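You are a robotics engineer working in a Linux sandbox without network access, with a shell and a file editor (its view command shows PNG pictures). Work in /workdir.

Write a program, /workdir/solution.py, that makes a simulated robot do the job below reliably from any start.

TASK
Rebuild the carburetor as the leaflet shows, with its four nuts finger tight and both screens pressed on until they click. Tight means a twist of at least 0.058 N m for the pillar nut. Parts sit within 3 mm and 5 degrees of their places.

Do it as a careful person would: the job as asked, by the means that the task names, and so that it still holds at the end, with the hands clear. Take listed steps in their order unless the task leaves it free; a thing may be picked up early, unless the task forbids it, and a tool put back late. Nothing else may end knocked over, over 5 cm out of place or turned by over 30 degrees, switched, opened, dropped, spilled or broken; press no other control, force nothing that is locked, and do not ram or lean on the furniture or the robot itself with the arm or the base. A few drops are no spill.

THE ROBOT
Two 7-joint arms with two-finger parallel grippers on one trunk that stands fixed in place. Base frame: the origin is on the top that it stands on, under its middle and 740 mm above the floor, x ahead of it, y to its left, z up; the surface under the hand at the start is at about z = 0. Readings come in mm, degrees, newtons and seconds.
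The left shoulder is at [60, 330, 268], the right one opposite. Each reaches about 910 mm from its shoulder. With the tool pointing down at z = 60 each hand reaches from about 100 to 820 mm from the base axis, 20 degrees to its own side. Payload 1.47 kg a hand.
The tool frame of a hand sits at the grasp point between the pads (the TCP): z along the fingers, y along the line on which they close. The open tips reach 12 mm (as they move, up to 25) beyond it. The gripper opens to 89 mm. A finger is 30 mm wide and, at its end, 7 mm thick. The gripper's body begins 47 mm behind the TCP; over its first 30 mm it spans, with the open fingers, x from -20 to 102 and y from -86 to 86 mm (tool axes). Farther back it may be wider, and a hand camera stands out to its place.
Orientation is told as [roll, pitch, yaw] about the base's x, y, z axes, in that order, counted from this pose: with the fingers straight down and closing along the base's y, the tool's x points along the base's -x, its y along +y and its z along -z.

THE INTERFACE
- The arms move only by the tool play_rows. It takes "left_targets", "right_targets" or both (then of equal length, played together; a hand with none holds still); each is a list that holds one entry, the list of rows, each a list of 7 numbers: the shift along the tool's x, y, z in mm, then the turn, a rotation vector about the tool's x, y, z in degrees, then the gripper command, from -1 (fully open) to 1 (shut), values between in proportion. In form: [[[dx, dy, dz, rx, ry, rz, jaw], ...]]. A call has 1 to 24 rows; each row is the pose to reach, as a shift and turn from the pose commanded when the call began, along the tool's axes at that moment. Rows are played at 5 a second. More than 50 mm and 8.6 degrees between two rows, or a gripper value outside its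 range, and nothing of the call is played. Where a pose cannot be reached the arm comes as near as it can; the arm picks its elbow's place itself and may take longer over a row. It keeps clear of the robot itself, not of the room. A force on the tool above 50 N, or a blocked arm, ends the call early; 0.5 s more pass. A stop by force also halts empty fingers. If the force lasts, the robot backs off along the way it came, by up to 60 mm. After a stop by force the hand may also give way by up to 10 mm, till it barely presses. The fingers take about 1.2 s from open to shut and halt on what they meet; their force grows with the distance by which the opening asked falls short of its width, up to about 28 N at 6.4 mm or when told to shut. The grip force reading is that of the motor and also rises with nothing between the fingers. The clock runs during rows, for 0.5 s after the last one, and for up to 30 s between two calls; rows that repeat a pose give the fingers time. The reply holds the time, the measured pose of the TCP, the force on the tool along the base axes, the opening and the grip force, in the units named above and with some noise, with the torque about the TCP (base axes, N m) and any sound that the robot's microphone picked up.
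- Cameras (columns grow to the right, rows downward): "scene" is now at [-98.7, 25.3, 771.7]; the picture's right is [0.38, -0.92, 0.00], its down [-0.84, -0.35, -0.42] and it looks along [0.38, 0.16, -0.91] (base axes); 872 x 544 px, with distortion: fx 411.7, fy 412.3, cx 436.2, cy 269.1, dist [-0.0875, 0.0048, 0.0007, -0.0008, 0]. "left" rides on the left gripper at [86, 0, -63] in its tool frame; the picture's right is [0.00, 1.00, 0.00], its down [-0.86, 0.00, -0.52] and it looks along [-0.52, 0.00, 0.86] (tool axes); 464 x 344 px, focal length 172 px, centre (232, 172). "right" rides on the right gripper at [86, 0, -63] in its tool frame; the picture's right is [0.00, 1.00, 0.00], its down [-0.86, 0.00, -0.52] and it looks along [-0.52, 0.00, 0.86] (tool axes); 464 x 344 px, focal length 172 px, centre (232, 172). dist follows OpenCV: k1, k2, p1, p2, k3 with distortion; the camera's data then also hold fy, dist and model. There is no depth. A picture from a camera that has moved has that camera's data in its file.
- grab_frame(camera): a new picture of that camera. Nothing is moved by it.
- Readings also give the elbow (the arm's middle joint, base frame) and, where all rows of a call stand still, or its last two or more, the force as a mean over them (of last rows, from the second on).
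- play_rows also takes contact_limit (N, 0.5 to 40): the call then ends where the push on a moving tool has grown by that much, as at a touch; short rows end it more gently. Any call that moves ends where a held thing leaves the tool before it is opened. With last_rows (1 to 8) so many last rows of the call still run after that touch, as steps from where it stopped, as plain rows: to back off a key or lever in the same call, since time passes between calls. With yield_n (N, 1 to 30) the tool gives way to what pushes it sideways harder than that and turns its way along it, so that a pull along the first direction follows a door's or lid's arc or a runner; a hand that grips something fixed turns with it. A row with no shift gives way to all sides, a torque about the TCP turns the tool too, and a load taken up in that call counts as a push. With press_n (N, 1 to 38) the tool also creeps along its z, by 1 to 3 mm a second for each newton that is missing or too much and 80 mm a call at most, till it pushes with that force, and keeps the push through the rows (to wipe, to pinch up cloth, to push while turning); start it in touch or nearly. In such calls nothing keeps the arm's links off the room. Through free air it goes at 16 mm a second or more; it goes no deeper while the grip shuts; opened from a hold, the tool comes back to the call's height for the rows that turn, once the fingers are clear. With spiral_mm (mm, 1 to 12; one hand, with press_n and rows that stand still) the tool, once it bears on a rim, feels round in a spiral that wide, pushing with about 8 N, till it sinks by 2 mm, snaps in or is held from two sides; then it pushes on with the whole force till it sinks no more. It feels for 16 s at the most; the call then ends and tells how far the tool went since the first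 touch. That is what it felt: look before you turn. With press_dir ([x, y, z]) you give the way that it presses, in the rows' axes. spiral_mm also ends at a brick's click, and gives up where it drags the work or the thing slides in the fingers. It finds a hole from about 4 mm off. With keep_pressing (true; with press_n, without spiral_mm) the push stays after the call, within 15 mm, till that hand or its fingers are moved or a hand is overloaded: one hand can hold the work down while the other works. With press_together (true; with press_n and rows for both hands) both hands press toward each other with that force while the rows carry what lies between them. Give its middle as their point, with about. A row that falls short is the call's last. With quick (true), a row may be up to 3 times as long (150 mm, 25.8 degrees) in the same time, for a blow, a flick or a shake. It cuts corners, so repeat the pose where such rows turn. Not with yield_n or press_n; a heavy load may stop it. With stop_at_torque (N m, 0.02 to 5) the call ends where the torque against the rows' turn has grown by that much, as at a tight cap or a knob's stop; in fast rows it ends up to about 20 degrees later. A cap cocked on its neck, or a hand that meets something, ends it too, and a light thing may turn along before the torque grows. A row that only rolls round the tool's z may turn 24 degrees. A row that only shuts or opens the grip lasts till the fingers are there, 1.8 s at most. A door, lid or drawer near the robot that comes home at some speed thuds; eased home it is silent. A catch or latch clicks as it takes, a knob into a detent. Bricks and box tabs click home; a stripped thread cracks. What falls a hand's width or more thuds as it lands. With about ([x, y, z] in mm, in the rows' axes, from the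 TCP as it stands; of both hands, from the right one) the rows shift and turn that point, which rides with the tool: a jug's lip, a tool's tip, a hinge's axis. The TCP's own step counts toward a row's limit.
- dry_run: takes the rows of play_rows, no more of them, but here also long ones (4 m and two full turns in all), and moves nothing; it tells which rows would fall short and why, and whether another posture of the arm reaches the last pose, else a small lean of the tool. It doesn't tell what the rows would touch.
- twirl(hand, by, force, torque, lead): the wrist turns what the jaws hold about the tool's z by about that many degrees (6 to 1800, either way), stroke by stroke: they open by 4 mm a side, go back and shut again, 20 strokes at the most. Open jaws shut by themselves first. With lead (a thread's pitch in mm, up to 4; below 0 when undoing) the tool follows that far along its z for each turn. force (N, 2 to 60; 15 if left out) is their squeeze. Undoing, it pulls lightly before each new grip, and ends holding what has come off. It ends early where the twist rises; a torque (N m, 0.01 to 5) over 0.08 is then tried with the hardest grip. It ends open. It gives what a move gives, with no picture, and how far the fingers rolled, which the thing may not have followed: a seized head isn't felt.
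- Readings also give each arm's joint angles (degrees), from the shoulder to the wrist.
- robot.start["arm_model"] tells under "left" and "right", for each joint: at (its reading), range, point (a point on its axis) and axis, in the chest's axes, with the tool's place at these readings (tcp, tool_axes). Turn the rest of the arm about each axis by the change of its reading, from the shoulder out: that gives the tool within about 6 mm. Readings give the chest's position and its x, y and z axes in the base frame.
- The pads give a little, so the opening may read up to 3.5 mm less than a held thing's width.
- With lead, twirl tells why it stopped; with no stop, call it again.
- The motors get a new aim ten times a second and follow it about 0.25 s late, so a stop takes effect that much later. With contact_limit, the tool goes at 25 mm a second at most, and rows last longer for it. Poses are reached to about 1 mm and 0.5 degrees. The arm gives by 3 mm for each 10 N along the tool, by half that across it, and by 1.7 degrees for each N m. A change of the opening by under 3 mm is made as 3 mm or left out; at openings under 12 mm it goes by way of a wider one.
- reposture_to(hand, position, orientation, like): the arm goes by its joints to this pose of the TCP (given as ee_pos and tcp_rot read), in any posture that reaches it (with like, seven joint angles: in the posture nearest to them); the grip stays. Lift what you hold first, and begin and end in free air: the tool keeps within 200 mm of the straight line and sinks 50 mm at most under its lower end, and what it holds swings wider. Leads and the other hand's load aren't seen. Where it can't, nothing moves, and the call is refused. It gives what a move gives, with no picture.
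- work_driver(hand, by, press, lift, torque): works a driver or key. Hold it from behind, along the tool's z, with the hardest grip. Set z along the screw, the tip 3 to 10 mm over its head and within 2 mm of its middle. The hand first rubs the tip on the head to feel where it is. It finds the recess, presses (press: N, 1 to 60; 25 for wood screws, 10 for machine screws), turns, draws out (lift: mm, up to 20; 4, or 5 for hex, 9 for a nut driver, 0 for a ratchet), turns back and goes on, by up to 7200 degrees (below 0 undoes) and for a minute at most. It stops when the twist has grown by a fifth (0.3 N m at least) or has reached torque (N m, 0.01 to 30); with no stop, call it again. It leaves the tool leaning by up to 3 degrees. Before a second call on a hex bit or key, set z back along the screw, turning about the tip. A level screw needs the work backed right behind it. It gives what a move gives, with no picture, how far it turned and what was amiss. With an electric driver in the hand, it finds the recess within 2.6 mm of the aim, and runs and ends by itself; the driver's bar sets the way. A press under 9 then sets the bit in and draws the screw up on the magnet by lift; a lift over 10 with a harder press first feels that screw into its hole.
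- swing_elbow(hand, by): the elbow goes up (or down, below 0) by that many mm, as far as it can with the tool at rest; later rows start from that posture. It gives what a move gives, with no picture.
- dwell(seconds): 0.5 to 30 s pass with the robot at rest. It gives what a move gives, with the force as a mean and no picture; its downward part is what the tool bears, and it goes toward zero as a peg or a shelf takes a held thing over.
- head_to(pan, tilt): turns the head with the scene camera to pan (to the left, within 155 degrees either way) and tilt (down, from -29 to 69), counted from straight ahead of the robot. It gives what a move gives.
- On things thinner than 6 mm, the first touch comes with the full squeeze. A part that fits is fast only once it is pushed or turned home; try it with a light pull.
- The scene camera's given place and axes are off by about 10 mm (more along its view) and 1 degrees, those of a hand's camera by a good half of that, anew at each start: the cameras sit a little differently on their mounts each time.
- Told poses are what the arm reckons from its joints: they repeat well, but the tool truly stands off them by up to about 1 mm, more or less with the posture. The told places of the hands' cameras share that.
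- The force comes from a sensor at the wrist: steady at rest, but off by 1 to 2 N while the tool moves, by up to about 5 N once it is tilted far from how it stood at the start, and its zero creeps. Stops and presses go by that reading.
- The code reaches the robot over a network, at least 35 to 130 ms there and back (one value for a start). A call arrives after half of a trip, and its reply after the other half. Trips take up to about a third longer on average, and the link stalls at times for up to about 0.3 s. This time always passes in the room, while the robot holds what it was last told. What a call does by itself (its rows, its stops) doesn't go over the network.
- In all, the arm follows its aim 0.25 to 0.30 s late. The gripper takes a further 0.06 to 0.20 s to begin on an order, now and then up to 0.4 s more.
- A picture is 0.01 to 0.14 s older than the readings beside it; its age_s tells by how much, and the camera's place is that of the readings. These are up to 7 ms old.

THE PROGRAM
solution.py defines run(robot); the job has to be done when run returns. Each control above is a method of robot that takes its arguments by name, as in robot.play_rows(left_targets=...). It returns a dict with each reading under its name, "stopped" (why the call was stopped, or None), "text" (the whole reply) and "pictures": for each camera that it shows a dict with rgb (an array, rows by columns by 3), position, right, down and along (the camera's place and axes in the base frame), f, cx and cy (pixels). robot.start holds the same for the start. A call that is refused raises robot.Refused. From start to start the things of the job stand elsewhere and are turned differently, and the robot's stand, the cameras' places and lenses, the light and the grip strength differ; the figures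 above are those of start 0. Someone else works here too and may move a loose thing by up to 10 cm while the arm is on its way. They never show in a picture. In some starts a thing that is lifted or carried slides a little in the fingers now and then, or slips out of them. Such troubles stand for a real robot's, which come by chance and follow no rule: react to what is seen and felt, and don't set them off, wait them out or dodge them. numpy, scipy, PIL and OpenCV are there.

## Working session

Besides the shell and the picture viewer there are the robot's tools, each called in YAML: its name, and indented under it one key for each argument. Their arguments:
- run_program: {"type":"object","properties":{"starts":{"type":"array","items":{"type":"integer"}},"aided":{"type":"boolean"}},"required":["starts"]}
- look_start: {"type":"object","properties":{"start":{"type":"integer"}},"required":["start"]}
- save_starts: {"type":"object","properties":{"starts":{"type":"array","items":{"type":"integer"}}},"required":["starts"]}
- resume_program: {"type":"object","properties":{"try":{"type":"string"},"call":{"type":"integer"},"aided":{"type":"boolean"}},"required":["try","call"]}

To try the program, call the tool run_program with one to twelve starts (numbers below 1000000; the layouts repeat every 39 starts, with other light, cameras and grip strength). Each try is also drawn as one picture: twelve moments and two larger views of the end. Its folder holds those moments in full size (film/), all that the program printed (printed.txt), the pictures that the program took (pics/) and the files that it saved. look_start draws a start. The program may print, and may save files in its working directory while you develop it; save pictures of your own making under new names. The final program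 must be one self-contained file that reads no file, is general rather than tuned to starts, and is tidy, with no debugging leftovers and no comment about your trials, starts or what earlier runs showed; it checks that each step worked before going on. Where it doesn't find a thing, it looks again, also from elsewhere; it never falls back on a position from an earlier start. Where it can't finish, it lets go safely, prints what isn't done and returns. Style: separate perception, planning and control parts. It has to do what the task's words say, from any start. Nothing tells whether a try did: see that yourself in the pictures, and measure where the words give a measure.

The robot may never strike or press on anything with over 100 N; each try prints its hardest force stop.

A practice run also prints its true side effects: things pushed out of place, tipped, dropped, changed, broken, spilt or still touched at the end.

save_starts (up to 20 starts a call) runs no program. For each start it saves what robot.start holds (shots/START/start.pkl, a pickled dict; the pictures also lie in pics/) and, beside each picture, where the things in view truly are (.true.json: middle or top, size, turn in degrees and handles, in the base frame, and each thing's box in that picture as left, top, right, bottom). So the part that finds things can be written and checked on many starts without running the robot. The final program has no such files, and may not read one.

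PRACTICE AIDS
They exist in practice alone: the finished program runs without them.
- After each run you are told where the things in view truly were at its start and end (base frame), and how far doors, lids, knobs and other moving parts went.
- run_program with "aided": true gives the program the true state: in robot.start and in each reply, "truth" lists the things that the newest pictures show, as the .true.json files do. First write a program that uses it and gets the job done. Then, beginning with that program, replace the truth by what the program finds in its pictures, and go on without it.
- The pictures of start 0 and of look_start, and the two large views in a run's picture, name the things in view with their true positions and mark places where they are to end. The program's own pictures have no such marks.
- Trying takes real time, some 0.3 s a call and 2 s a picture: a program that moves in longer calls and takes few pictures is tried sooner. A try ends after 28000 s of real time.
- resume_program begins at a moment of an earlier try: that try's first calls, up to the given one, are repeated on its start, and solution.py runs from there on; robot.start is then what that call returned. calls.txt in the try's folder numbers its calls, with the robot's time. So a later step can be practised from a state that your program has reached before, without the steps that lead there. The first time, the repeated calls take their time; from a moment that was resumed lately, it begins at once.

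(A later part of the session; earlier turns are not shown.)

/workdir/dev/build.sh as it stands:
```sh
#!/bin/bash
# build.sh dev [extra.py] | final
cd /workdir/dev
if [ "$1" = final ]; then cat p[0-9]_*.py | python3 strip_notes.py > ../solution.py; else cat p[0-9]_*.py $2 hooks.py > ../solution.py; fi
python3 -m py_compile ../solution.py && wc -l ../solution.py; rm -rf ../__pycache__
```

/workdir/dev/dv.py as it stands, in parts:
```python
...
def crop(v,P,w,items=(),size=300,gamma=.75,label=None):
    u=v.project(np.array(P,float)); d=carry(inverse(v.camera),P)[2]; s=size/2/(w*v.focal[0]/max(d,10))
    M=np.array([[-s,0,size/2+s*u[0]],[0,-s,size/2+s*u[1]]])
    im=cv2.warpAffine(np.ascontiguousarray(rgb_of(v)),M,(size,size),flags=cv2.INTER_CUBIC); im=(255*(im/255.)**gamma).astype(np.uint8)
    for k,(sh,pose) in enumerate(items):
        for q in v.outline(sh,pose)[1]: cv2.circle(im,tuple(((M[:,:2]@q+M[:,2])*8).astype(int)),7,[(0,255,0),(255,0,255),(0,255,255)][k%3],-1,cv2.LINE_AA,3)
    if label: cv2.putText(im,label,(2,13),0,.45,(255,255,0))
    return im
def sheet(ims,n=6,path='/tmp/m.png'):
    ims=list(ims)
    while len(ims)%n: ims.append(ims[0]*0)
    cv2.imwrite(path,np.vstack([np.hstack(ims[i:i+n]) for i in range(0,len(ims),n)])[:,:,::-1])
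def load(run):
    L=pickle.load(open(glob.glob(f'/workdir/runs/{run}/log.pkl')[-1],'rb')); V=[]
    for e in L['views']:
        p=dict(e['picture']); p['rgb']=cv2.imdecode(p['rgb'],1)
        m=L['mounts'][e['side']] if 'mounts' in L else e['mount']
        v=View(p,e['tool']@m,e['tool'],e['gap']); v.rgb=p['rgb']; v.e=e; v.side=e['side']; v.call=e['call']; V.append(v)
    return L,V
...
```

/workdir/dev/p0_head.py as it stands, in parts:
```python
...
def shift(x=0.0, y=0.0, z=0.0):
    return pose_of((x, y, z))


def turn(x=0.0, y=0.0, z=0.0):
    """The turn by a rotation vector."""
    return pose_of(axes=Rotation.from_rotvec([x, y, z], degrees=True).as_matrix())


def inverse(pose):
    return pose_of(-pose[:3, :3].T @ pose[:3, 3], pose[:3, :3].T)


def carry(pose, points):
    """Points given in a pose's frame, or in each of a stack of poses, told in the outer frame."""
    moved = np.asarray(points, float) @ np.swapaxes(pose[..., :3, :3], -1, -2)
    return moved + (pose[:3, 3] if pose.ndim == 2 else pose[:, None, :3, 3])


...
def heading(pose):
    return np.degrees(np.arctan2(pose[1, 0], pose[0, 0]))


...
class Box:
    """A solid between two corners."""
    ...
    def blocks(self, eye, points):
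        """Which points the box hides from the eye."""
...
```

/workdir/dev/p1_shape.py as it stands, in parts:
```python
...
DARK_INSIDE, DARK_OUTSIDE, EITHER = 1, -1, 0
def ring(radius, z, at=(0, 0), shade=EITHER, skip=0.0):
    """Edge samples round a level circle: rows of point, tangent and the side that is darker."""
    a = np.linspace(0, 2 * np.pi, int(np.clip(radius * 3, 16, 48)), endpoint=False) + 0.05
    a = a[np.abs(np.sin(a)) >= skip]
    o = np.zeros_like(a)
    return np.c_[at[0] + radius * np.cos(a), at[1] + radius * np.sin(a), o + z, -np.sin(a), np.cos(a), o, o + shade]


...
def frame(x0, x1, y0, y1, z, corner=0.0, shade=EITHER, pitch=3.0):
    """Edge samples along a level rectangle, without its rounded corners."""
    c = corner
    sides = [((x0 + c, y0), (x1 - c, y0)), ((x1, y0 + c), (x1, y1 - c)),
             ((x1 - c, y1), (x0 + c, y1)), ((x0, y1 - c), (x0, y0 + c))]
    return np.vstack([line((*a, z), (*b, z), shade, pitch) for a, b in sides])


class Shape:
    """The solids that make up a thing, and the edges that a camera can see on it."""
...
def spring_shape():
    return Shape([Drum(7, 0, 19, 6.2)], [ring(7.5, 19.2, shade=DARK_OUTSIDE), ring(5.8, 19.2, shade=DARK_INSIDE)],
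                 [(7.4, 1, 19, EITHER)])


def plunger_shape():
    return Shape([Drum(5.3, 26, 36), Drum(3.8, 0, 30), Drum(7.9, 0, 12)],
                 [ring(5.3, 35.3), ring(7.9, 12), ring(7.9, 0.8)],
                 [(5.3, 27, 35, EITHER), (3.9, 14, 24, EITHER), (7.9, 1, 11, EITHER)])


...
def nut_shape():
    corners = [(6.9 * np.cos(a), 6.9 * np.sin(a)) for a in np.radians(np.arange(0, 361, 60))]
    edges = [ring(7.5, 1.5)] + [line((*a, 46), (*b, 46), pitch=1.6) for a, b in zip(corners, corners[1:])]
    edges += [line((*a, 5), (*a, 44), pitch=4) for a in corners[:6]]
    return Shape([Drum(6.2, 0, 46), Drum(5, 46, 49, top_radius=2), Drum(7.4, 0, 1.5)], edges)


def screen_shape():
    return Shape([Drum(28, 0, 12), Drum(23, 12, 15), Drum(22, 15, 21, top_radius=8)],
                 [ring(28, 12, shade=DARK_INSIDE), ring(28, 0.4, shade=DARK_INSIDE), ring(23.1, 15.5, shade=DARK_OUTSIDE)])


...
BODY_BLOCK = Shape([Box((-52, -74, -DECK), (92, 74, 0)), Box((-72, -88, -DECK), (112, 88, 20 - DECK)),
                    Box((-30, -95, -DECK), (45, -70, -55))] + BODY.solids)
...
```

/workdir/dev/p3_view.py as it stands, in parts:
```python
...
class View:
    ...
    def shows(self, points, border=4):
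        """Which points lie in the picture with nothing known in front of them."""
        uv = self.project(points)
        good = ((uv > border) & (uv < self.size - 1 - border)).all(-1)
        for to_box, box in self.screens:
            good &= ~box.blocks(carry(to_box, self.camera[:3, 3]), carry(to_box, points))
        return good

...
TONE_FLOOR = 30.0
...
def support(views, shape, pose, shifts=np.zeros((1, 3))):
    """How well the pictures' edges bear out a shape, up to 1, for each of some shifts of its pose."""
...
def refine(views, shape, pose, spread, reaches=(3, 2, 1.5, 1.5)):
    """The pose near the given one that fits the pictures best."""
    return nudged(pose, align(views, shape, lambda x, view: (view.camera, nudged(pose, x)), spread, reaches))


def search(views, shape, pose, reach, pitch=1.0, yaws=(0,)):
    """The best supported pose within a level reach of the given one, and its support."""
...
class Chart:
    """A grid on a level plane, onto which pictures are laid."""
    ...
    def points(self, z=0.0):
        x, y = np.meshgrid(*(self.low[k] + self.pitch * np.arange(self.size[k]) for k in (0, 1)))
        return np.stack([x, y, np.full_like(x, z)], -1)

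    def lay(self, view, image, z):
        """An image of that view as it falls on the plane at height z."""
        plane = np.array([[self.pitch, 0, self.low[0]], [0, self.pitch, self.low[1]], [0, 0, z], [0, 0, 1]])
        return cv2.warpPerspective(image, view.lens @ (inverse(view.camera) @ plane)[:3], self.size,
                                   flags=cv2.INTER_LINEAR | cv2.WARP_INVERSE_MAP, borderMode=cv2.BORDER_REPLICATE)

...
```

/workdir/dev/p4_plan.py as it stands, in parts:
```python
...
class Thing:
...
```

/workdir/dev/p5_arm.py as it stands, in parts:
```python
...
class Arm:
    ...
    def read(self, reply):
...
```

run_program:
  starts: [0,1,2,3,4,5,7,8,12,15,17,18]

```text
start 0: the program ran to its end; ended at 104 s after 65 calls; force stops 0; side effects: none; picture: runs/009_start0/film.png
truly, at the start (base frame, mm): choke tube middle [87.0, 16.0, 13.0], turned 43.0 degrees; choke tube middle [426.0, 14.0, 13.0], turned 94.0 degrees; booster venturi middle [97.0, -218.0, 12.0], turned -141.0 degrees; booster venturi middle [138.0, 116.0, 12.0], turned -144.0 degrees; emulsion tube middle [391.0, -120.0, 28.0], turned -79.0 degrees; emulsion tube middle [400.0, -165.0, 28.0], turned -70.0 degrees; idle jet middle [348.0, -47.0, 14.0], turned 28.0 degrees; idle jet middle [283.0, -221.0, 14.0], turned -119.0 degrees; fuel float middle [168.0, -233.0, 17.0], turned 99.0 degrees; pump spring middle [127.0, -155.0, 10.0], turned -80.0 degrees; pump plunger middle [132.0, -102.0, 18.0], turned 76.0 degrees; carburetor cover middle [267.0, 281.0, 17.0], turned 10.0 degrees; air trumpet middle [240.0, 405.0, 18.0], turned -90.0 degrees; air trumpet middle [434.0, 477.0, 18.0], turned -162.0 degrees; pillar nut middle [173.0, 478.0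, 25.0], turned -115.0 degrees; pillar nut middle [391.0, 195.0, 25.0], turned -154.0 degrees
truly, at the end (base frame, mm): choke tube middle [87.0, 16.0, 13.0], turned 43.0 degrees; choke tube middle [426.0, 14.0, 13.0], turned 94.0 degrees; booster venturi middle [97.0, -218.0, 12.0], turned -141.0 degrees; booster venturi middle [138.0, 116.0, 12.0], turned -144.0 degrees; emulsion tube middle [391.0, -120.0, 28.0], turned -79.0 degrees; emulsion tube middle [400.0, -165.0, 28.0], turned -70.0 degrees; idle jet middle [348.0, -47.0, 14.0], turned 28.0 degrees; idle jet middle [283.0, -221.0, 14.0], turned -119.0 degrees; fuel float middle [168.0, -233.0, 17.0], turned 99.0 degrees; pump spring middle [127.0, -155.0, 10.0], turned -80.0 degrees; pump plunger middle [132.0, -102.0, 18.0], turned 76.0 degrees; carburetor cover middle [267.0, 281.0, 17.0], turned 10.0 degrees; air trumpet middle [240.0, 405.0, 18.0], turned -90.0 degrees; air trumpet middle [434.0, 477.0, 18.0], turned -162.0 degrees; pillar nut middle [173.0, 478.0, 25.0], turned -115.0 degrees; pillar nut middle [391.0, 195.0, 25.0], turned -154.0 degrees
[11 24s] calibrated left 5 0.92 [255.34  74.61] 0.08 13
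[48 79s] calibrated right 5 0.95 [254.64  74.94] -0.02 8
[65 104s] real 166.29 cpu 6.25 wall 00:54:06

start 1: the program ran to its end; ended at 119 s after 69 calls; force stops 0; side effects: none; picture: runs/009_start1/film.png
truly, at the start (base frame, mm): choke tube middle [182.0, -74.0, 13.0], turned -156.0 degrees; choke tube middle [164.0, 59.0, 13.0], turned 164.0 degrees; booster venturi middle [288.0, -120.0, 12.0], turned 149.0 degrees; booster venturi middle [236.0, -207.0, 12.0], turned 32.0 degrees; emulsion tube middle [406.0, -92.0, 28.0], turned -71.0 degrees; emulsion tube middle [421.0, -136.0, 28.0], turned -62.0 degrees; idle jet middle [123.0, -218.0, 14.0], turned -77.0 degrees; idle jet middle [360.0, -127.0, 14.0], turned 169.0 degrees; fuel float middle [384.0, 38.0, 17.0], turned -90.0 degrees; pump spring middle [234.0, -147.0, 10.0], turned 78.0 degrees; pump plunger middle [231.0, -270.0, 18.0], turned -129.0 degrees; carburetor cover middle [276.0, 220.0, 17.0], turned -92.0 degrees; air trumpet middle [158.0, 160.0, 18.0], turned -176.0 degrees; air trumpet middle [301.0, 388.0, 18.0], turned 20.0 degrees; pillar nut middle [444.0, 334.0, 25.0], turned -7.0 degrees; pillar nut middle [197.0, 421.0, 25.0], turned -137.0 degrees
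truly, at the end (base frame, mm): choke tube middle [182.0, -74.0, 13.0], turned -156.0 degrees; choke tube middle [164.0, 59.0, 13.0], turned 164.0 degrees; booster venturi middle [288.0, -120.0, 12.0], turned 149.0 degrees; booster venturi middle [236.0, -207.0, 12.0], turned 32.0 degrees; emulsion tube middle [406.0, -92.0, 28.0], turned -71.0 degrees; emulsion tube middle [421.0, -136.0, 28.0], turned -62.0 degrees; idle jet middle [123.0, -218.0, 14.0], turned -77.0 degrees; idle jet middle [360.0, -127.0, 14.0], turned 169.0 degrees; fuel float middle [384.0, 38.0, 17.0], turned -90.0 degrees; pump spring middle [234.0, -147.0, 10.0], turned 78.0 degrees; pump plunger middle [231.0, -270.0, 18.0], turned -129.0 degrees; carburetor cover middle [276.0, 220.0, 17.0], turned -92.0 degrees; air trumpet middle [158.0, 160.0, 18.0], turned -176.0 degrees; air trumpet middle [301.0, 388.0, 18.0], turned 20.0 degrees; pillar nut middle [444.0, 334.0, 25.0], turned -7.0 degrees; pillar nut middle [197.0, 421.0, 25.0], turned -137.0 degrees
[11 22s] calibrated left 5 0.95 [254.5   24.35] -0.21 13
[49 88s] calibrated right 5 0.94 [254.5   25.18] 0.11 10
[69 119s] real 180.96 cpu 6.42 wall 00:55:43

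start 2: the program ran to its end; ended at 105 s after 65 calls; force stops 0; side effects: none; picture: runs/009_start2/film.png
truly, at the start (base frame, mm): choke tube middle [184.0, -332.0, 13.0], turned 126.0 degrees; choke tube middle [328.0, -279.0, 13.0], turned 3.0 degrees; booster venturi middle [346.0, -166.0, 12.0], turned 166.0 degrees; booster venturi middle [535.0, -310.0, 12.0], turned 82.0 degrees; emulsion tube middle [461.0, -99.0, 28.0], turned -90.0 degrees; emulsion tube middle [461.0, -145.0, 28.0], turned -81.0 degrees; idle jet middle [291.0, -189.0, 14.0], turned 66.0 degrees; idle jet middle [208.0, -82.0, 14.0], turned 147.0 degrees; fuel float middle [164.0, -18.0, 17.0], turned 95.0 degrees; pump spring middle [402.0, -206.0, 10.0], turned -126.0 degrees; pump plunger middle [578.0, -245.0, 18.0], turned -173.0 degrees; carburetor cover middle [224.0, 194.0, 17.0], turned -164.0 degrees; air trumpet middle [190.0, 359.0, 18.0], turned 70.0 degrees; air trumpet middle [517.0, 384.0, 18.0], turned 28.0 degrees; pillar nut middle [381.0, 325.0, 25.0], turned -29.0 degrees; pillar nut middle [435.0, 45.0, 25.0], turned 29.0 degrees
truly, at the end (base frame, mm): choke tube middle [184.0, -332.0, 13.0], turned 126.0 degrees; choke tube middle [328.0, -279.0, 13.0], turned 3.0 degrees; booster venturi middle [346.0, -166.0, 12.0], turned 166.0 degrees; booster venturi middle [535.0, -310.0, 12.0], turned 82.0 degrees; emulsion tube middle [461.0, -99.0, 28.0], turned -90.0 degrees; emulsion tube middle [461.0, -145.0, 28.0], turned -81.0 degrees; idle jet middle [291.0, -189.0, 14.0], turned 66.0 degrees; idle jet middle [208.0, -82.0, 14.0], turned 147.0 degrees; fuel float middle [164.0, -18.0, 17.0], turned 95.0 degrees; pump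 spring middle [402.0, -206.0, 10.0], turned -126.0 degrees; pump plunger middle [578.0, -245.0, 18.0], turned -173.0 degrees; carburetor cover middle [224.0, 194.0, 17.0], turned -164.0 degrees; air trumpet middle [190.0, 359.0, 18.0], turned 70.0 degrees; air trumpet middle [517.0, 384.0, 18.0], turned 28.0 degrees; pillar nut middle [381.0, 325.0, 25.0], turned -29.0 degrees; pillar nut middle [435.0, 45.0, 25.0], turned 29.0 degrees
[11 22s] calibrated left 5 0.95 [304.9   24.98] -0.0 13
[49 82s] calibrated right 5 0.94 [304.75  25.18] 0.12 8
[65 104s] real 166.42 cpu 6.39 wall 00:54:46

start 3: the program ran to its end; ended at 105 s after 63 calls; force stops 0; side effects: none; picture: runs/009_start3/film.png
truly, at the start (base frame, mm): choke tube middle [335.0, -253.0, 13.0], turned -111.0 degrees; choke tube middle [204.0, -99.0, 13.0], turned 100.0 degrees; booster venturi middle [138.0, 103.0, 12.0], turned -144.0 degrees; booster venturi middle [163.0, -2.0, 12.0], turned -76.0 degrees; emulsion tube middle [472.0, -92.0, 28.0], turned -89.0 degrees; emulsion tube middle [473.0, -138.0, 28.0], turned -80.0 degrees; idle jet middle [252.0, -293.0, 14.0], turned -110.0 degrees; idle jet middle [158.0, -163.0, 14.0], turned -160.0 degrees; fuel float middle [358.0, -330.0, 17.0], turned 61.0 degrees; pump spring middle [427.0, -151.0, 10.0], turned -9.0 degrees; pump plunger middle [386.0, -158.0, 18.0], turned 15.0 degrees; carburetor cover middle [228.0, 282.0, 17.0], turned 92.0 degrees; air trumpet middle [265.0, 433.0, 18.0], turned -165.0 degrees; air trumpet middle [518.0, 397.0, 18.0], turned -64.0 degrees; pillar nut middle [459.0, 184.0, 25.0], turned -176.0 degrees; pillar nut middle [308.0, 144.0, 25.0], turned -113.0 degrees
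truly, at the end (base frame, mm): choke tube middle [335.0, -253.0, 13.0], turned -111.0 degrees; choke tube middle [204.0, -99.0, 13.0], turned 100.0 degrees; booster venturi middle [138.0, 103.0, 12.0], turned -144.0 degrees; booster venturi middle [163.0, -2.0, 12.0], turned -76.0 degrees; emulsion tube middle [472.0, -92.0, 28.0], turned -89.0 degrees; emulsion tube middle [473.0, -138.0, 28.0], turned -80.0 degrees; idle jet middle [252.0, -293.0, 14.0], turned -110.0 degrees; idle jet middle [158.0, -163.0, 14.0], turned -160.0 degrees; fuel float middle [358.0, -330.0, 17.0], turned 61.0 degrees; pump spring middle [427.0, -151.0, 10.0], turned -9.0 degrees; pump plunger middle [386.0, -158.0, 18.0], turned 15.0 degrees; carburetor cover middle [228.0, 282.0, 17.0], turned 92.0 degrees; air trumpet middle [265.0, 433.0, 18.0], turned -165.0 degrees; air trumpet middle [518.0, 397.0, 18.0], turned -64.0 degrees; pillar nut middle [459.0, 184.0, 25.0], turned -176.0 degrees; pillar nut middle [308.0, 144.0, 25.0], turned -113.0 degrees
[11 22s] calibrated left 5 0.95 [304.68  23.87] 0.02 11
[45 77s] calibrated right 5 0.96 [304.62  25.12] -0.07 9
[63 105s] real 163.26 cpu 6.29 wall 00:54:48

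start 4: the program ran to its end; ended at 100 s after 65 calls; force stops 0; side effects: none; picture: runs/009_start4/film.png
truly, at the start (base frame, mm): choke tube middle [182.0, 100.0, 13.0], turned 1.0 degrees; choke tube middle [210.0, -162.0, 13.0], turned 136.0 degrees; booster venturi middle [111.0, 36.0, 12.0], turned 149.0 degrees; booster venturi middle [506.0, -262.0, 12.0], turned -79.0 degrees; emulsion tube middle [458.0, -54.0, 28.0], turned -83.0 degrees; emulsion tube middle [464.0, -100.0, 28.0], turned -74.0 degrees; idle jet middle [310.0, -96.0, 14.0], turned -57.0 degrees; idle jet middle [436.0, -313.0, 14.0], turned -175.0 degrees; fuel float middle [322.0, -248.0, 17.0], turned 28.0 degrees; pump spring middle [277.0, -132.0, 10.0], turned -139.0 degrees; pump plunger middle [479.0, -334.0, 18.0], turned -97.0 degrees; carburetor cover middle [295.0, 224.0, 17.0], turned 91.0 degrees; air trumpet middle [572.0, 331.0, 18.0], turned 176.0 degrees; air trumpet middle [385.0, 422.0, 18.0], turned 39.0 degrees; pillar nut middle [184.0, 362.0, 25.0], turned -11.0 degrees; pillar nut middle [176.0, 293.0, 25.0], turned -13.0 degrees
truly, at the end (base frame, mm): choke tube middle [182.0, 100.0, 13.0], turned 1.0 degrees; choke tube middle [210.0, -162.0, 13.0], turned 136.0 degrees; booster venturi middle [111.0, 36.0, 12.0], turned 149.0 degrees; booster venturi middle [506.0, -262.0, 12.0], turned -79.0 degrees; emulsion tube middle [458.0, -54.0, 28.0], turned -83.0 degrees; emulsion tube middle [464.0, -100.0, 28.0], turned -74.0 degrees; idle jet middle [310.0, -96.0, 14.0], turned -57.0 degrees; idle jet middle [436.0, -313.0, 14.0], turned -175.0 degrees; fuel float middle [322.0, -248.0, 17.0], turned 28.0 degrees; pump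 spring middle [277.0, -132.0, 10.0], turned -139.0 degrees; pump plunger middle [479.0, -334.0, 18.0], turned -97.0 degrees; carburetor cover middle [295.0, 224.0, 17.0], turned 91.0 degrees; air trumpet middle [572.0, 331.0, 18.0], turned 176.0 degrees; air trumpet middle [385.0, 422.0, 18.0], turned 39.0 degrees; pillar nut middle [184.0, 362.0, 25.0], turned -11.0 degrees; pillar nut middle [176.0, 293.0, 25.0], turned -13.0 degrees
[11 22s] calibrated left 5 0.94 [306.04  25.6 ] 0.19 12
[47 77s] calibrated right 5 0.95 [305.4   25.04] -0.09 9
[65 100s] real 154.59 cpu 6.24 wall 00:55:20

start 5: the program ran to its end; ended at 107 s after 65 calls; force stops 0; side effects: none; picture: runs/009_start5/film.png
truly, at the start (base frame, mm): choke tube middle [201.0, -101.0, 13.0], turned 15.0 degrees; choke tube middle [150.0, -215.0, 13.0], turned 116.0 degrees; booster venturi middle [317.0, -297.0, 12.0], turned 131.0 degrees; booster venturi middle [479.0, 94.0, 12.0], turned 150.0 degrees; emulsion tube middle [452.0, -118.0, 28.0], turned -118.0 degrees; emulsion tube middle [430.0, -158.0, 28.0], turned -109.0 degrees; idle jet middle [262.0, -69.0, 14.0], turned -106.0 degrees; idle jet middle [195.0, -267.0, 14.0], turned 173.0 degrees; fuel float middle [555.0, -207.0, 17.0], turned 107.0 degrees; pump spring middle [169.0, 104.0, 10.0], turned -53.0 degrees; pump plunger middle [208.0, 24.0, 18.0], turned 18.0 degrees; carburetor cover middle [288.0, 257.0, 17.0], turned -88.0 degrees; air trumpet middle [342.0, 415.0, 18.0], turned -113.0 degrees; air trumpet middle [545.0, 417.0, 18.0], turned -84.0 degrees; pillar nut middle [171.0, 360.0, 7.0], turned -80.0 degrees; pillar nut middle [192.0, 431.0, 25.0], turned 38.0 degrees
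truly, at the end (base frame, mm): choke tube middle [201.0, -101.0, 13.0], turned 15.0 degrees; choke tube middle [150.0, -215.0, 13.0], turned 116.0 degrees; booster venturi middle [317.0, -297.0, 12.0], turned 131.0 degrees; booster venturi middle [479.0, 94.0, 12.0], turned 150.0 degrees; emulsion tube middle [452.0, -118.0, 28.0], turned -118.0 degrees; emulsion tube middle [430.0, -158.0, 28.0], turned -109.0 degrees; idle jet middle [262.0, -69.0, 14.0], turned -106.0 degrees; idle jet middle [195.0, -267.0, 14.0], turned 173.0 degrees; fuel float middle [555.0, -207.0, 17.0], turned 107.0 degrees; pump spring middle [169.0, 104.0, 10.0], turned -53.0 degrees; pump plunger middle [208.0, 24.0, 18.0], turned 18.0 degrees; carburetor cover middle [288.0, 257.0, 17.0], turned -88.0 degrees; air trumpet middle [342.0, 415.0, 18.0], turned -113.0 degrees; air trumpet middle [545.0, 417.0, 18.0], turned -84.0 degrees; pillar nut middle [171.0, 360.0, 7.0], turned -80.0 degrees; pillar nut middle [192.0, 431.0, 25.0], turned 38.0 degrees
[11 22s] calibrated left 5 0.96 [305.03  75.97] 0.24 12
[47 81s] calibrated right 5 0.95 [305.11  75.57] -0.13 9
[65 107s] real 169.26 cpu 6.49 wall 00:54:12

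start 7: the program ran to its end; ended at 114 s after 65 calls; force stops 0; side effects: none; picture: runs/009_start7/film.png
truly, at the start (base frame, mm): choke tube middle [137.0, 23.0, 13.0], turned 144.0 degrees; choke tube middle [316.0, -141.0, 13.0], turned 122.0 degrees; booster venturi middle [283.0, -315.0, 12.0], turned -40.0 degrees; booster venturi middle [150.0, -58.0, 12.0], turned 171.0 degrees; emulsion tube middle [409.0, -190.0, 28.0], turned -86.0 degrees; emulsion tube middle [413.0, -236.0, 28.0], turned -77.0 degrees; idle jet middle [180.0, -114.0, 14.0], turned 166.0 degrees; idle jet middle [466.0, -169.0, 14.0], turned 131.0 degrees; fuel float middle [136.0, -174.0, 17.0], turned 59.0 degrees; pump spring middle [500.0, -293.0, 10.0], turned -110.0 degrees; pump plunger middle [350.0, -245.0, 18.0], turned -37.0 degrees; carburetor cover middle [195.0, 164.0, 17.0], turned 53.0 degrees; air trumpet middle [244.0, 353.0, 18.0], turned -89.0 degrees; air trumpet middle [373.0, 367.0, 18.0], turned 167.0 degrees; pillar nut middle [327.0, 154.0, 25.0], turned 87.0 degrees; pillar nut middle [496.0, 267.0, 25.0], turned 105.0 degrees
truly, at the end (base frame, mm): choke tube middle [137.0, 23.0, 13.0], turned 144.0 degrees; choke tube middle [316.0, -141.0, 13.0], turned 122.0 degrees; booster venturi middle [283.0, -315.0, 12.0], turned -40.0 degrees; booster venturi middle [150.0, -58.0, 12.0], turned 171.0 degrees; emulsion tube middle [409.0, -190.0, 28.0], turned -86.0 degrees; emulsion tube middle [413.0, -236.0, 28.0], turned -77.0 degrees; idle jet middle [180.0, -114.0, 14.0], turned 166.0 degrees; idle jet middle [466.0, -169.0, 14.0], turned 131.0 degrees; fuel float middle [136.0, -174.0, 17.0], turned 59.0 degrees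; pump spring middle [500.0, -293.0, 10.0], turned -110.0 degrees; pump plunger middle [350.0, -245.0, 18.0], turned -37.0 degrees; carburetor cover middle [195.0, 164.0, 17.0], turned 53.0 degrees; air trumpet middle [244.0, 353.0, 18.0], turned -89.0 degrees; air trumpet middle [373.0, 367.0, 18.0], turned 167.0 degrees; pillar nut middle [327.0, 154.0, 25.0], turned 87.0 degrees; pillar nut middle [496.0, 267.0, 25.0], turned 105.0 degrees
[11 22s] calibrated left 5 0.95 [254.97 -25.2 ] 0.02 8
[40 75s] calibrated right 5 0.95 [254.8  -24.87] 0.0 12
[65 114s] real 171.28 cpu 6.21 wall 00:55:35

start 8: the program ran to its end; ended at 110 s after 66 calls; force stops 0; side effects: none; picture: runs/009_start8/film.png
truly, at the start (base frame, mm): choke tube middle [222.0, 50.0, 13.0], turned -3.0 degrees; choke tube middle [267.0, -160.0, 13.0], turned 31.0 degrees; booster venturi middle [283.0, 8.0, 12.0], turned -75.0 degrees; booster venturi middle [311.0, -75.0, 12.0], turned -154.0 degrees; emulsion tube middle [453.0, 22.0, 28.0], turned -88.0 degrees; emulsion tube middle [454.0, -24.0, 28.0], turned -79.0 degrees; idle jet middle [179.0, 30.0, 14.0], turned 112.0 degrees; idle jet middle [330.0, -147.0, 14.0], turned 151.0 degrees; fuel float middle [599.0, -155.0, 17.0], turned 21.0 degrees; pump spring middle [214.0, 107.0, 10.0], turned 139.0 degrees; pump plunger middle [153.0, 87.0, 18.0], turned 51.0 degrees; carburetor cover middle [318.0, 322.0, 17.0], turned 108.0 degrees; air trumpet middle [533.0, 476.0, 18.0], turned -158.0 degrees; pillar nut middle [445.0, 242.0, 25.0], turned 120.0 degrees; pillar nut middle [307.0, 517.0, 25.0], turned 61.0 degrees; pillar nut middle [194.0, 245.0, 25.0], turned 117.0 degrees
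truly, at the end (base frame, mm): choke tube middle [222.0, 50.0, 13.0], turned -3.0 degrees; choke tube middle [267.0, -160.0, 13.0], turned 31.0 degrees; booster venturi middle [283.0, 8.0, 12.0], turned -75.0 degrees; booster venturi middle [311.0, -75.0, 12.0], turned -154.0 degrees; emulsion tube middle [453.0, 22.0, 28.0], turned -88.0 degrees; emulsion tube middle [454.0, -24.0, 28.0], turned -79.0 degrees; idle jet middle [179.0, 30.0, 14.0], turned 112.0 degrees; fuel float middle [599.0, -155.0, 17.0], turned 21.0 degrees; pump spring middle [214.0, 107.0, 10.0], turned 139.0 degrees; pump plunger middle [153.0, 87.0, 18.0], turned 51.0 degrees; carburetor cover middle [318.0, 322.0, 17.0], turned 108.0 degrees; air trumpet middle [533.0, 476.0, 18.0], turned -158.0 degrees; pillar nut middle [445.0, 242.0, 25.0], turned 120.0 degrees; pillar nut middle [194.0, 245.0, 25.0], turned 117.0 degrees; pillar nut middle [496.0, 212.0, 25.0], turned -178.0 degrees; gauze screen middle [452.0, 123.0, 12.0], turned 70.0 degrees
[11 24s] calibrated left 5 0.95 [304.79 125.38] -0.05 15
[52 89s] calibrated right 5 0.94 [305.12 124.94] -0.08 7
[66 110s] real 167.17 cpu 6.59 wall 00:55:28

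start 12: the program ran to its end; ended at 108 s after 66 calls; force stops 0; side effects: none; picture: runs/009_start12/film.png
truly, at the start (base frame, mm): choke tube middle [433.0, 150.0, 13.0], turned 0.0 degrees; choke tube middle [258.0, 38.0, 13.0], turned -37.0 degrees; booster venturi middle [463.0, 351.0, 12.0], turned 167.0 degrees; booster venturi middle [426.0, -131.0, 12.0], turned -165.0 degrees; emulsion tube middle [476.0, 88.0, 28.0], turned -85.0 degrees; emulsion tube middle [481.0, 42.0, 28.0], turned -76.0 degrees; idle jet middle [399.0, 73.0, 14.0], turned -51.0 degrees; fuel float middle [374.0, -17.0, 17.0], turned 30.0 degrees; pump spring middle [170.0, -74.0, 10.0], turned -55.0 degrees; pump plunger middle [252.0, -89.0, 18.0], turned -175.0 degrees; carburetor cover middle [268.0, 425.0, 17.0], turned -1.0 degrees; air trumpet middle [142.0, 230.0, 18.0], turned 173.0 degrees; air trumpet middle [464.0, 571.0, 18.0], turned -5.0 degrees; pillar nut middle [558.0, 485.0, 25.0], turned -42.0 degrees; pillar nut middle [382.0, 508.0, 25.0], turned 107.0 degrees; pillar nut middle [421.0, 203.0, 25.0], turned 71.0 degrees
truly, at the end (base frame, mm): choke tube middle [433.0, 150.0, 13.0], turned 0.0 degrees; choke tube middle [258.0, 38.0, 13.0], turned -37.0 degrees; booster venturi middle [463.0, 351.0, 12.0], turned 167.0 degrees; booster venturi middle [426.0, -131.0, 12.0], turned -165.0 degrees; emulsion tube middle [476.0, 88.0, 28.0], turned -85.0 degrees; emulsion tube middle [481.0, 42.0, 28.0], turned -76.0 degrees; idle jet middle [429.0, 289.0, 14.0], turned 72.0 degrees; idle jet middle [399.0, 73.0, 14.0], turned -51.0 degrees; fuel float middle [374.0, -17.0, 17.0], turned 30.0 degrees; pump spring middle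 [170.0, -74.0, 10.0], turned -55.0 degrees; pump plunger middle [252.0, -89.0, 18.0], turned -175.0 degrees; carburetor cover middle [268.0, 425.0, 17.0], turned -1.0 degrees; air trumpet middle [142.0, 230.0, 18.0], turned 173.0 degrees; air trumpet middle [464.0, 571.0, 18.0], turned -5.0 degrees; pillar nut middle [558.0, 485.0, 25.0], turned -42.0 degrees; pillar nut middle [382.0, 508.0, 25.0], turned 107.0 degrees
[11 23s] calibrated left 5 0.94 [304.58 225.08] -0.12 16
[56 93s] calibrated right 5 0.95 [304.85 225.12] 0.02 5
[66 108s] real 171.14 cpu 6.42 wall 00:54:07

start 15: the program ran to its end; ended at 86 s after 54 calls; force stops 0; side effects: none; picture: runs/009_start15/film.png
truly, at the start (base frame, mm): choke tube middle [485.0, 432.0, 13.0], turned -73.0 degrees; choke tube middle [206.0, 108.0, 13.0], turned 111.0 degrees; booster venturi middle [161.0, 391.0, 12.0], turned 20.0 degrees; booster venturi middle [429.0, 77.0, 12.0], turned -19.0 degrees; emulsion tube middle [480.0, 339.0, 28.0], turned -83.0 degrees; emulsion tube middle [486.0, 293.0, 28.0], turned -74.0 degrees; idle jet middle [433.0, 278.0, 14.0], turned 20.0 degrees; idle jet middle [418.0, 360.0, 14.0], turned 107.0 degrees; fuel float middle [322.0, 288.0, 17.0], turned 84.0 degrees; pump spring middle [264.0, 288.0, 10.0], turned -148.0 degrees; pump plunger middle [433.0, 442.0, 18.0], turned 155.0 degrees; carburetor cover middle [138.0, 615.0, 17.0], turned 117.0 degrees; air trumpet middle [327.0, 607.0, 18.0], turned 170.0 degrees; air trumpet middle [630.0, 738.0, 18.0], turned 107.0 degrees; pillar nut middle [486.0, 743.0, 25.0], turned -117.0 degrees; pillar nut middle [523.0, 557.0, 25.0], turned 90.0 degrees
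truly, at the end (base frame, mm): choke tube middle [485.0, 432.0, 13.0], turned -73.0 degrees; choke tube middle [206.0, 108.0, 13.0], turned 111.0 degrees; booster venturi middle [161.0, 391.0, 12.0], turned 20.0 degrees; booster venturi middle [429.0, 77.0, 12.0], turned -19.0 degrees; emulsion tube middle [480.0, 339.0, 28.0], turned -83.0 degrees; emulsion tube middle [486.0, 293.0, 28.0], turned -74.0 degrees; idle jet middle [433.0, 278.0, 14.0], turned 20.0 degrees; idle jet middle [418.0, 360.0, 14.0], turned 107.0 degrees; fuel float middle [322.0, 288.0, 17.0], turned 84.0 degrees; pump spring middle [264.0, 288.0, 10.0], turned -148.0 degrees; pump plunger middle [433.0, 442.0, 18.0], turned 155.0 degrees; carburetor cover middle [138.0, 615.0, 17.0], turned 117.0 degrees; air trumpet middle [327.0, 607.0, 18.0], turned 170.0 degrees; air trumpet middle [630.0, 738.0, 18.0], turned 107.0 degrees; pillar nut middle [486.0, 743.0, 25.0], turned -117.0 degrees; pillar nut middle [523.0, 557.0, 25.0], turned 90.0 degrees
[11 23s] calibrated left 5 0.95 [304.36 425.19] -0.26 21
[54 86s] real 134.46 cpu 5.33 wall 00:54:16

start 17: the program ran to its end; ended at 80 s after 51 calls; force stops 0; side effects: none; picture: runs/009_start17/film.png
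truly, at the start (base frame, mm): choke tube middle [160.0, 235.0, 13.0], turned -78.0 degrees; choke tube middle [293.0, 152.0, 13.0], turned 90.0 degrees; booster venturi middle [415.0, -40.0, 12.0], turned -168.0 degrees; booster venturi middle [365.0, 115.0, 12.0], turned -106.0 degrees; emulsion tube middle [477.0, 192.0, 28.0], turned -80.0 degrees; emulsion tube middle [485.0, 147.0, 28.0], turned -71.0 degrees; idle jet middle [513.0, 244.0, 14.0], turned 135.0 degrees; idle jet middle [309.0, -43.0, 14.0], turned 180.0 degrees; fuel float middle [576.0, 46.0, 17.0], turned -87.0 degrees; pump spring middle [425.0, 181.0, 10.0], turned 77.0 degrees; pump plunger middle [514.0, 312.0, 18.0], turned 82.0 degrees; carburetor cover middle [217.0, 501.0, 17.0], turned 34.0 degrees; air trumpet middle [162.0, 681.0, 18.0], turned 101.0 degrees; air trumpet middle [574.0, 645.0, 18.0], turned -39.0 degrees; pillar nut middle [344.0, 567.0, 25.0], turned -123.0 degrees; pillar nut middle [347.0, 715.0, 25.0], turned -173.0 degrees
truly, at the end (base frame, mm): choke tube middle [160.0, 235.0, 13.0], turned -78.0 degrees; choke tube middle [293.0, 152.0, 13.0], turned 90.0 degrees; booster venturi middle [415.0, -40.0, 12.0], turned -168.0 degrees; booster venturi middle [365.0, 115.0, 12.0], turned -106.0 degrees; emulsion tube middle [477.0, 192.0, 28.0], turned -80.0 degrees; emulsion tube middle [485.0, 147.0, 28.0], turned -71.0 degrees; idle jet middle [513.0, 244.0, 14.0], turned 135.0 degrees; idle jet middle [309.0, -43.0, 14.0], turned 180.0 degrees; fuel float middle [576.0, 46.0, 17.0], turned -87.0 degrees; pump spring middle [425.0, 181.0, 10.0], turned 77.0 degrees; pump plunger middle [514.0, 312.0, 18.0], turned 82.0 degrees; carburetor cover middle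 [217.0, 501.0, 17.0], turned 34.0 degrees; air trumpet middle [162.0, 681.0, 18.0], turned 101.0 degrees; pillar nut middle [360.0, 490.0, 25.0], turned 96.0 degrees; gauze screen middle [438.0, 275.0, 12.0], turned 44.0 degrees; jet block middle [489.0, 124.0, 11.0], turned -80.0 degrees
[11 24s] calibrated left 5 0.94 [305.19 324.92] -0.16 20
[51 80s] real 133.39 cpu 5.19 wall 00:53:29

start 18: the program ran to its end; ended at 107 s after 64 calls; force stops 0; side effects: none; picture: runs/009_start18/film.png
truly, at the start (base frame, mm): choke tube middle [162.0, 248.0, 13.0], turned -45.0 degrees; choke tube middle [197.0, 105.0, 13.0], turned 92.0 degrees; booster venturi middle [439.0, 323.0, 12.0], turned 42.0 degrees; booster venturi middle [286.0, 172.0, 12.0], turned 15.0 degrees; emulsion tube middle [374.0, 112.0, 28.0], turned -87.0 degrees; emulsion tube middle [377.0, 66.0, 28.0], turned -78.0 degrees; idle jet middle [245.0, 322.0, 14.0], turned 162.0 degrees; idle jet middle [482.0, 272.0, 14.0], turned -17.0 degrees; fuel float middle [551.0, 0.0, 17.0], turned -47.0 degrees; pump spring middle [445.0, 249.0, 10.0], turned 171.0 degrees; pump plunger middle [197.0, 34.0, 18.0], turned -10.0 degrees; carburetor cover middle [167.0, 514.0, 17.0], turned -50.0 degrees; air trumpet middle [241.0, 731.0, 18.0], turned -129.0 degrees; air trumpet middle [356.0, 657.0, 18.0], turned 17.0 degrees; pillar nut middle [507.0, 704.0, 25.0], turned 84.0 degrees; pillar nut middle [430.0, 485.0, 25.0], turned 55.0 degrees
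truly, at the end (base frame, mm): choke tube middle [162.0, 248.0, 13.0], turned -45.0 degrees; choke tube middle [197.0, 105.0, 13.0], turned 92.0 degrees; booster venturi middle [286.0, 172.0, 12.0], turned 15.0 degrees; emulsion tube middle [374.0, 112.0, 28.0], turned -87.0 degrees; emulsion tube middle [377.0, 66.0, 28.0], turned -78.0 degrees; idle jet middle [245.0, 322.0, 14.0], turned 162.0 degrees; idle jet middle [482.0, 272.0, 14.0], turned -17.0 degrees; fuel float middle [551.0, 0.0, 17.0], turned -47.0 degrees; pump spring middle [445.0, 249.0, 10.0], turned 171.0 degrees; pump plunger middle [197.0, 34.0, 18.0], turned -10.0 degrees; carburetor cover middle [167.0, 514.0, 17.0], turned -50.0 degrees; air trumpet middle [241.0, 731.0, 18.0], turned -129.0 degrees; air trumpet middle [356.0, 657.0, 18.0], turned 17.0 degrees; pillar nut middle [507.0, 704.0, 25.0], turned 84.0 degrees; pillar nut middle [430.0, 485.0, 25.0], turned 55.0 degrees; pillar nut middle [494.0, 391.0, 25.0], turned -104.0 degrees
[11 23s] calibrated left 5 0.95 [304.77 325.27] -0.14 20
[62 102s] calibrated right 4 0.95 [304.7  325.15] 0.09 1
[64 107s] real 167.02 cpu 6.25 wall 00:54:46
```

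```bash
cd /workdir
cd dev; cat > /tmp/a.py <<'E'
exec(open('dv.py').read())
def mosaic(L,V,z,pitch=.7):
    b=L['body'][:2,3]; ch=Chart(b+(-290,-430),b+(350,450),pitch); P=ch.points(z)
    acc=np.zeros((*P.shape[:2],3),np.float32); W=np.zeros(P.shape[:2],np.float32)
    body=Thing(BODY_BLOCK,L['body'])
    for v in V:
        c=carry(inverse(v.camera),P); H=v.camera[2,3]-z
        w=v.shows(P)*(c[...,2]>10)*(v.focal[0]**2*H/np.maximum(c[...,2],10)**3)*(H/np.linalg.norm(c,axis=-1))**4
        w*=~BODY_BLOCK.solids[0].blocks(carry(inverse(L['body']),v.camera[:3,3]),carry(inverse(L['body']),P))
        w=w**3
        acc+=ch.lay(v,v.tone,z)*w[...,None]; W+=w
    im=np.clip(np.exp(acc/np.maximum(W,1e-9)[...,None])-TONE_FLOOR,0,255)
    return (255*(im/255)**.75).astype(np.uint8).transpose(1,0,2)[::-1,::-1]
L,V=load('009_start5')
cv2.imwrite('/tmp/m.png',mosaic(L,V,25)[:,:,::-1])
E
time python3 - < /tmp/a.py
```

```text
real	0m40.267s
user	0m35.006s
sys	0m2.881s
```

View /tmp/m.png

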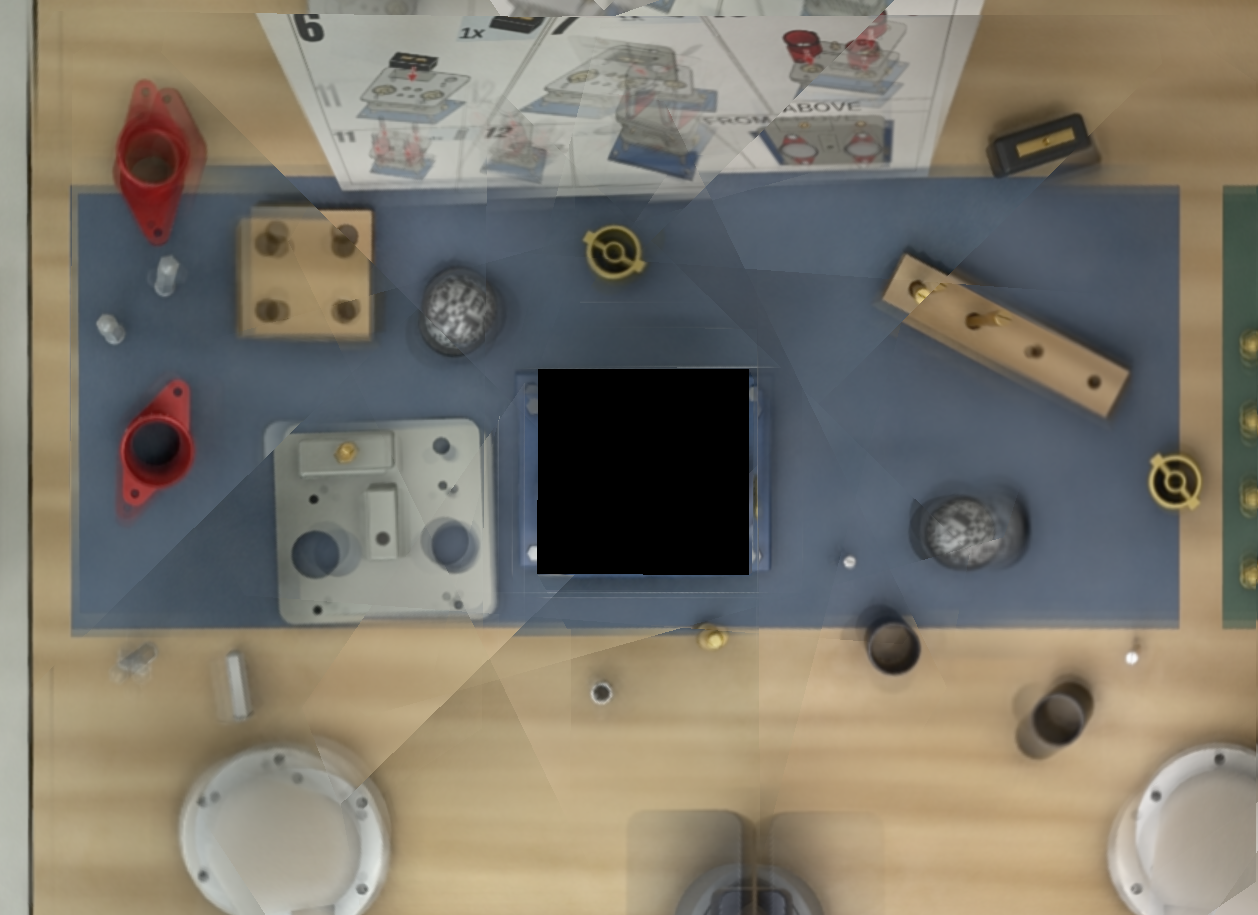

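```bash
cd /workdir/dev; cat > /tmp/a.py <<'E'
exec(open('dv.py').read())
# close crops of racks, nut, screen, spring, plunger with current models
L,V=load('009_start5')
def best(P,n):
    sc=[]
    for v in V:
        c=carry(inverse(v.camera),P); sc.append(v.shows(np.array([P],float),25)[0]*(c[2]>10)*(v.camera[2,3]-P[2])/c[2]**3*((v.camera[2,3]-P[2])/np.linalg.norm(c))**2)
    return [V[i] for i in np.argsort(sc)[::-1][:n]]
rack=Shape([Box((-92,-20,0),(92,20,22))],[frame(-92,92,-20,20,22,2,pitch=5)]+[ring(6,22,(x,0),DARK_INSIDE) for x in (-69,-23,23,69)])
nrack=Shape([Box((-46,-46,0),(46,46,30))],[frame(-46,46,-46,46,30,2,pitch=5)]+[ring(8,30,(x,y),DARK_INSIDE) for x in (-25,25) for y in (-25,25)])
ims=[]
for sh,p,w in ((rack,shift(419,-178)@turn(z=61),110),(nrack,shift(463,310),75)):
    vs=best(p[:3,3]+[0,0,22],5); p,s=search(vs,sh,p,12,1,(-4,0,4)); p=refine(vs,sh,p,(3,3,8,0,0,3)); print(p[:3,3],heading(p),support(vs,sh,p))
    ims+=[crop(v,p[:3,3]+[0,0,20],w,[(sh,p)],size=380) for v in vs[:2]]
for sh,p,w in ((nut_shape(),shift(192,431),40),(screen_shape(),shift(437,204),45),(spring_shape(),shift(169,104),25),(plunger_shape(),shift(208,24),30)):
    vs=best(p[:3,3]+[0,0,22],5); p,s=search(vs,sh,p,10,1,(0,15,30,45)); p=refine(vs,sh,p,(3,3,3,0,0,3)); print(p[:3,3],heading(p),support(vs,sh,p))
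    ims+=[crop(v,p[:3,3]+[0,0,20],w,[(sh,p)],size=380) for v in vs[:2]]
sheet(ims,4)
E
time python3 - < /tmp/a.py
```

```text
[ 420.09 -176.84   -1.83] 61.2748188898146 [0.65]
[462.24 313.61  -2.46] 0.022346363934847107 [0.25]
[191.9  431.81   0.52] 3.4056024811422136 [0.63]
[437.34 204.66  -0.39] 0.002453061414781893 [0.76]
[168.85 104.92  -0.03] 15.000085761327375 [0.41]
[207.83  25.14  -0.46] 15.001209943896262 [0.33]
real	0m1.611s
user	0m1.420s
sys	0m0.138s
```

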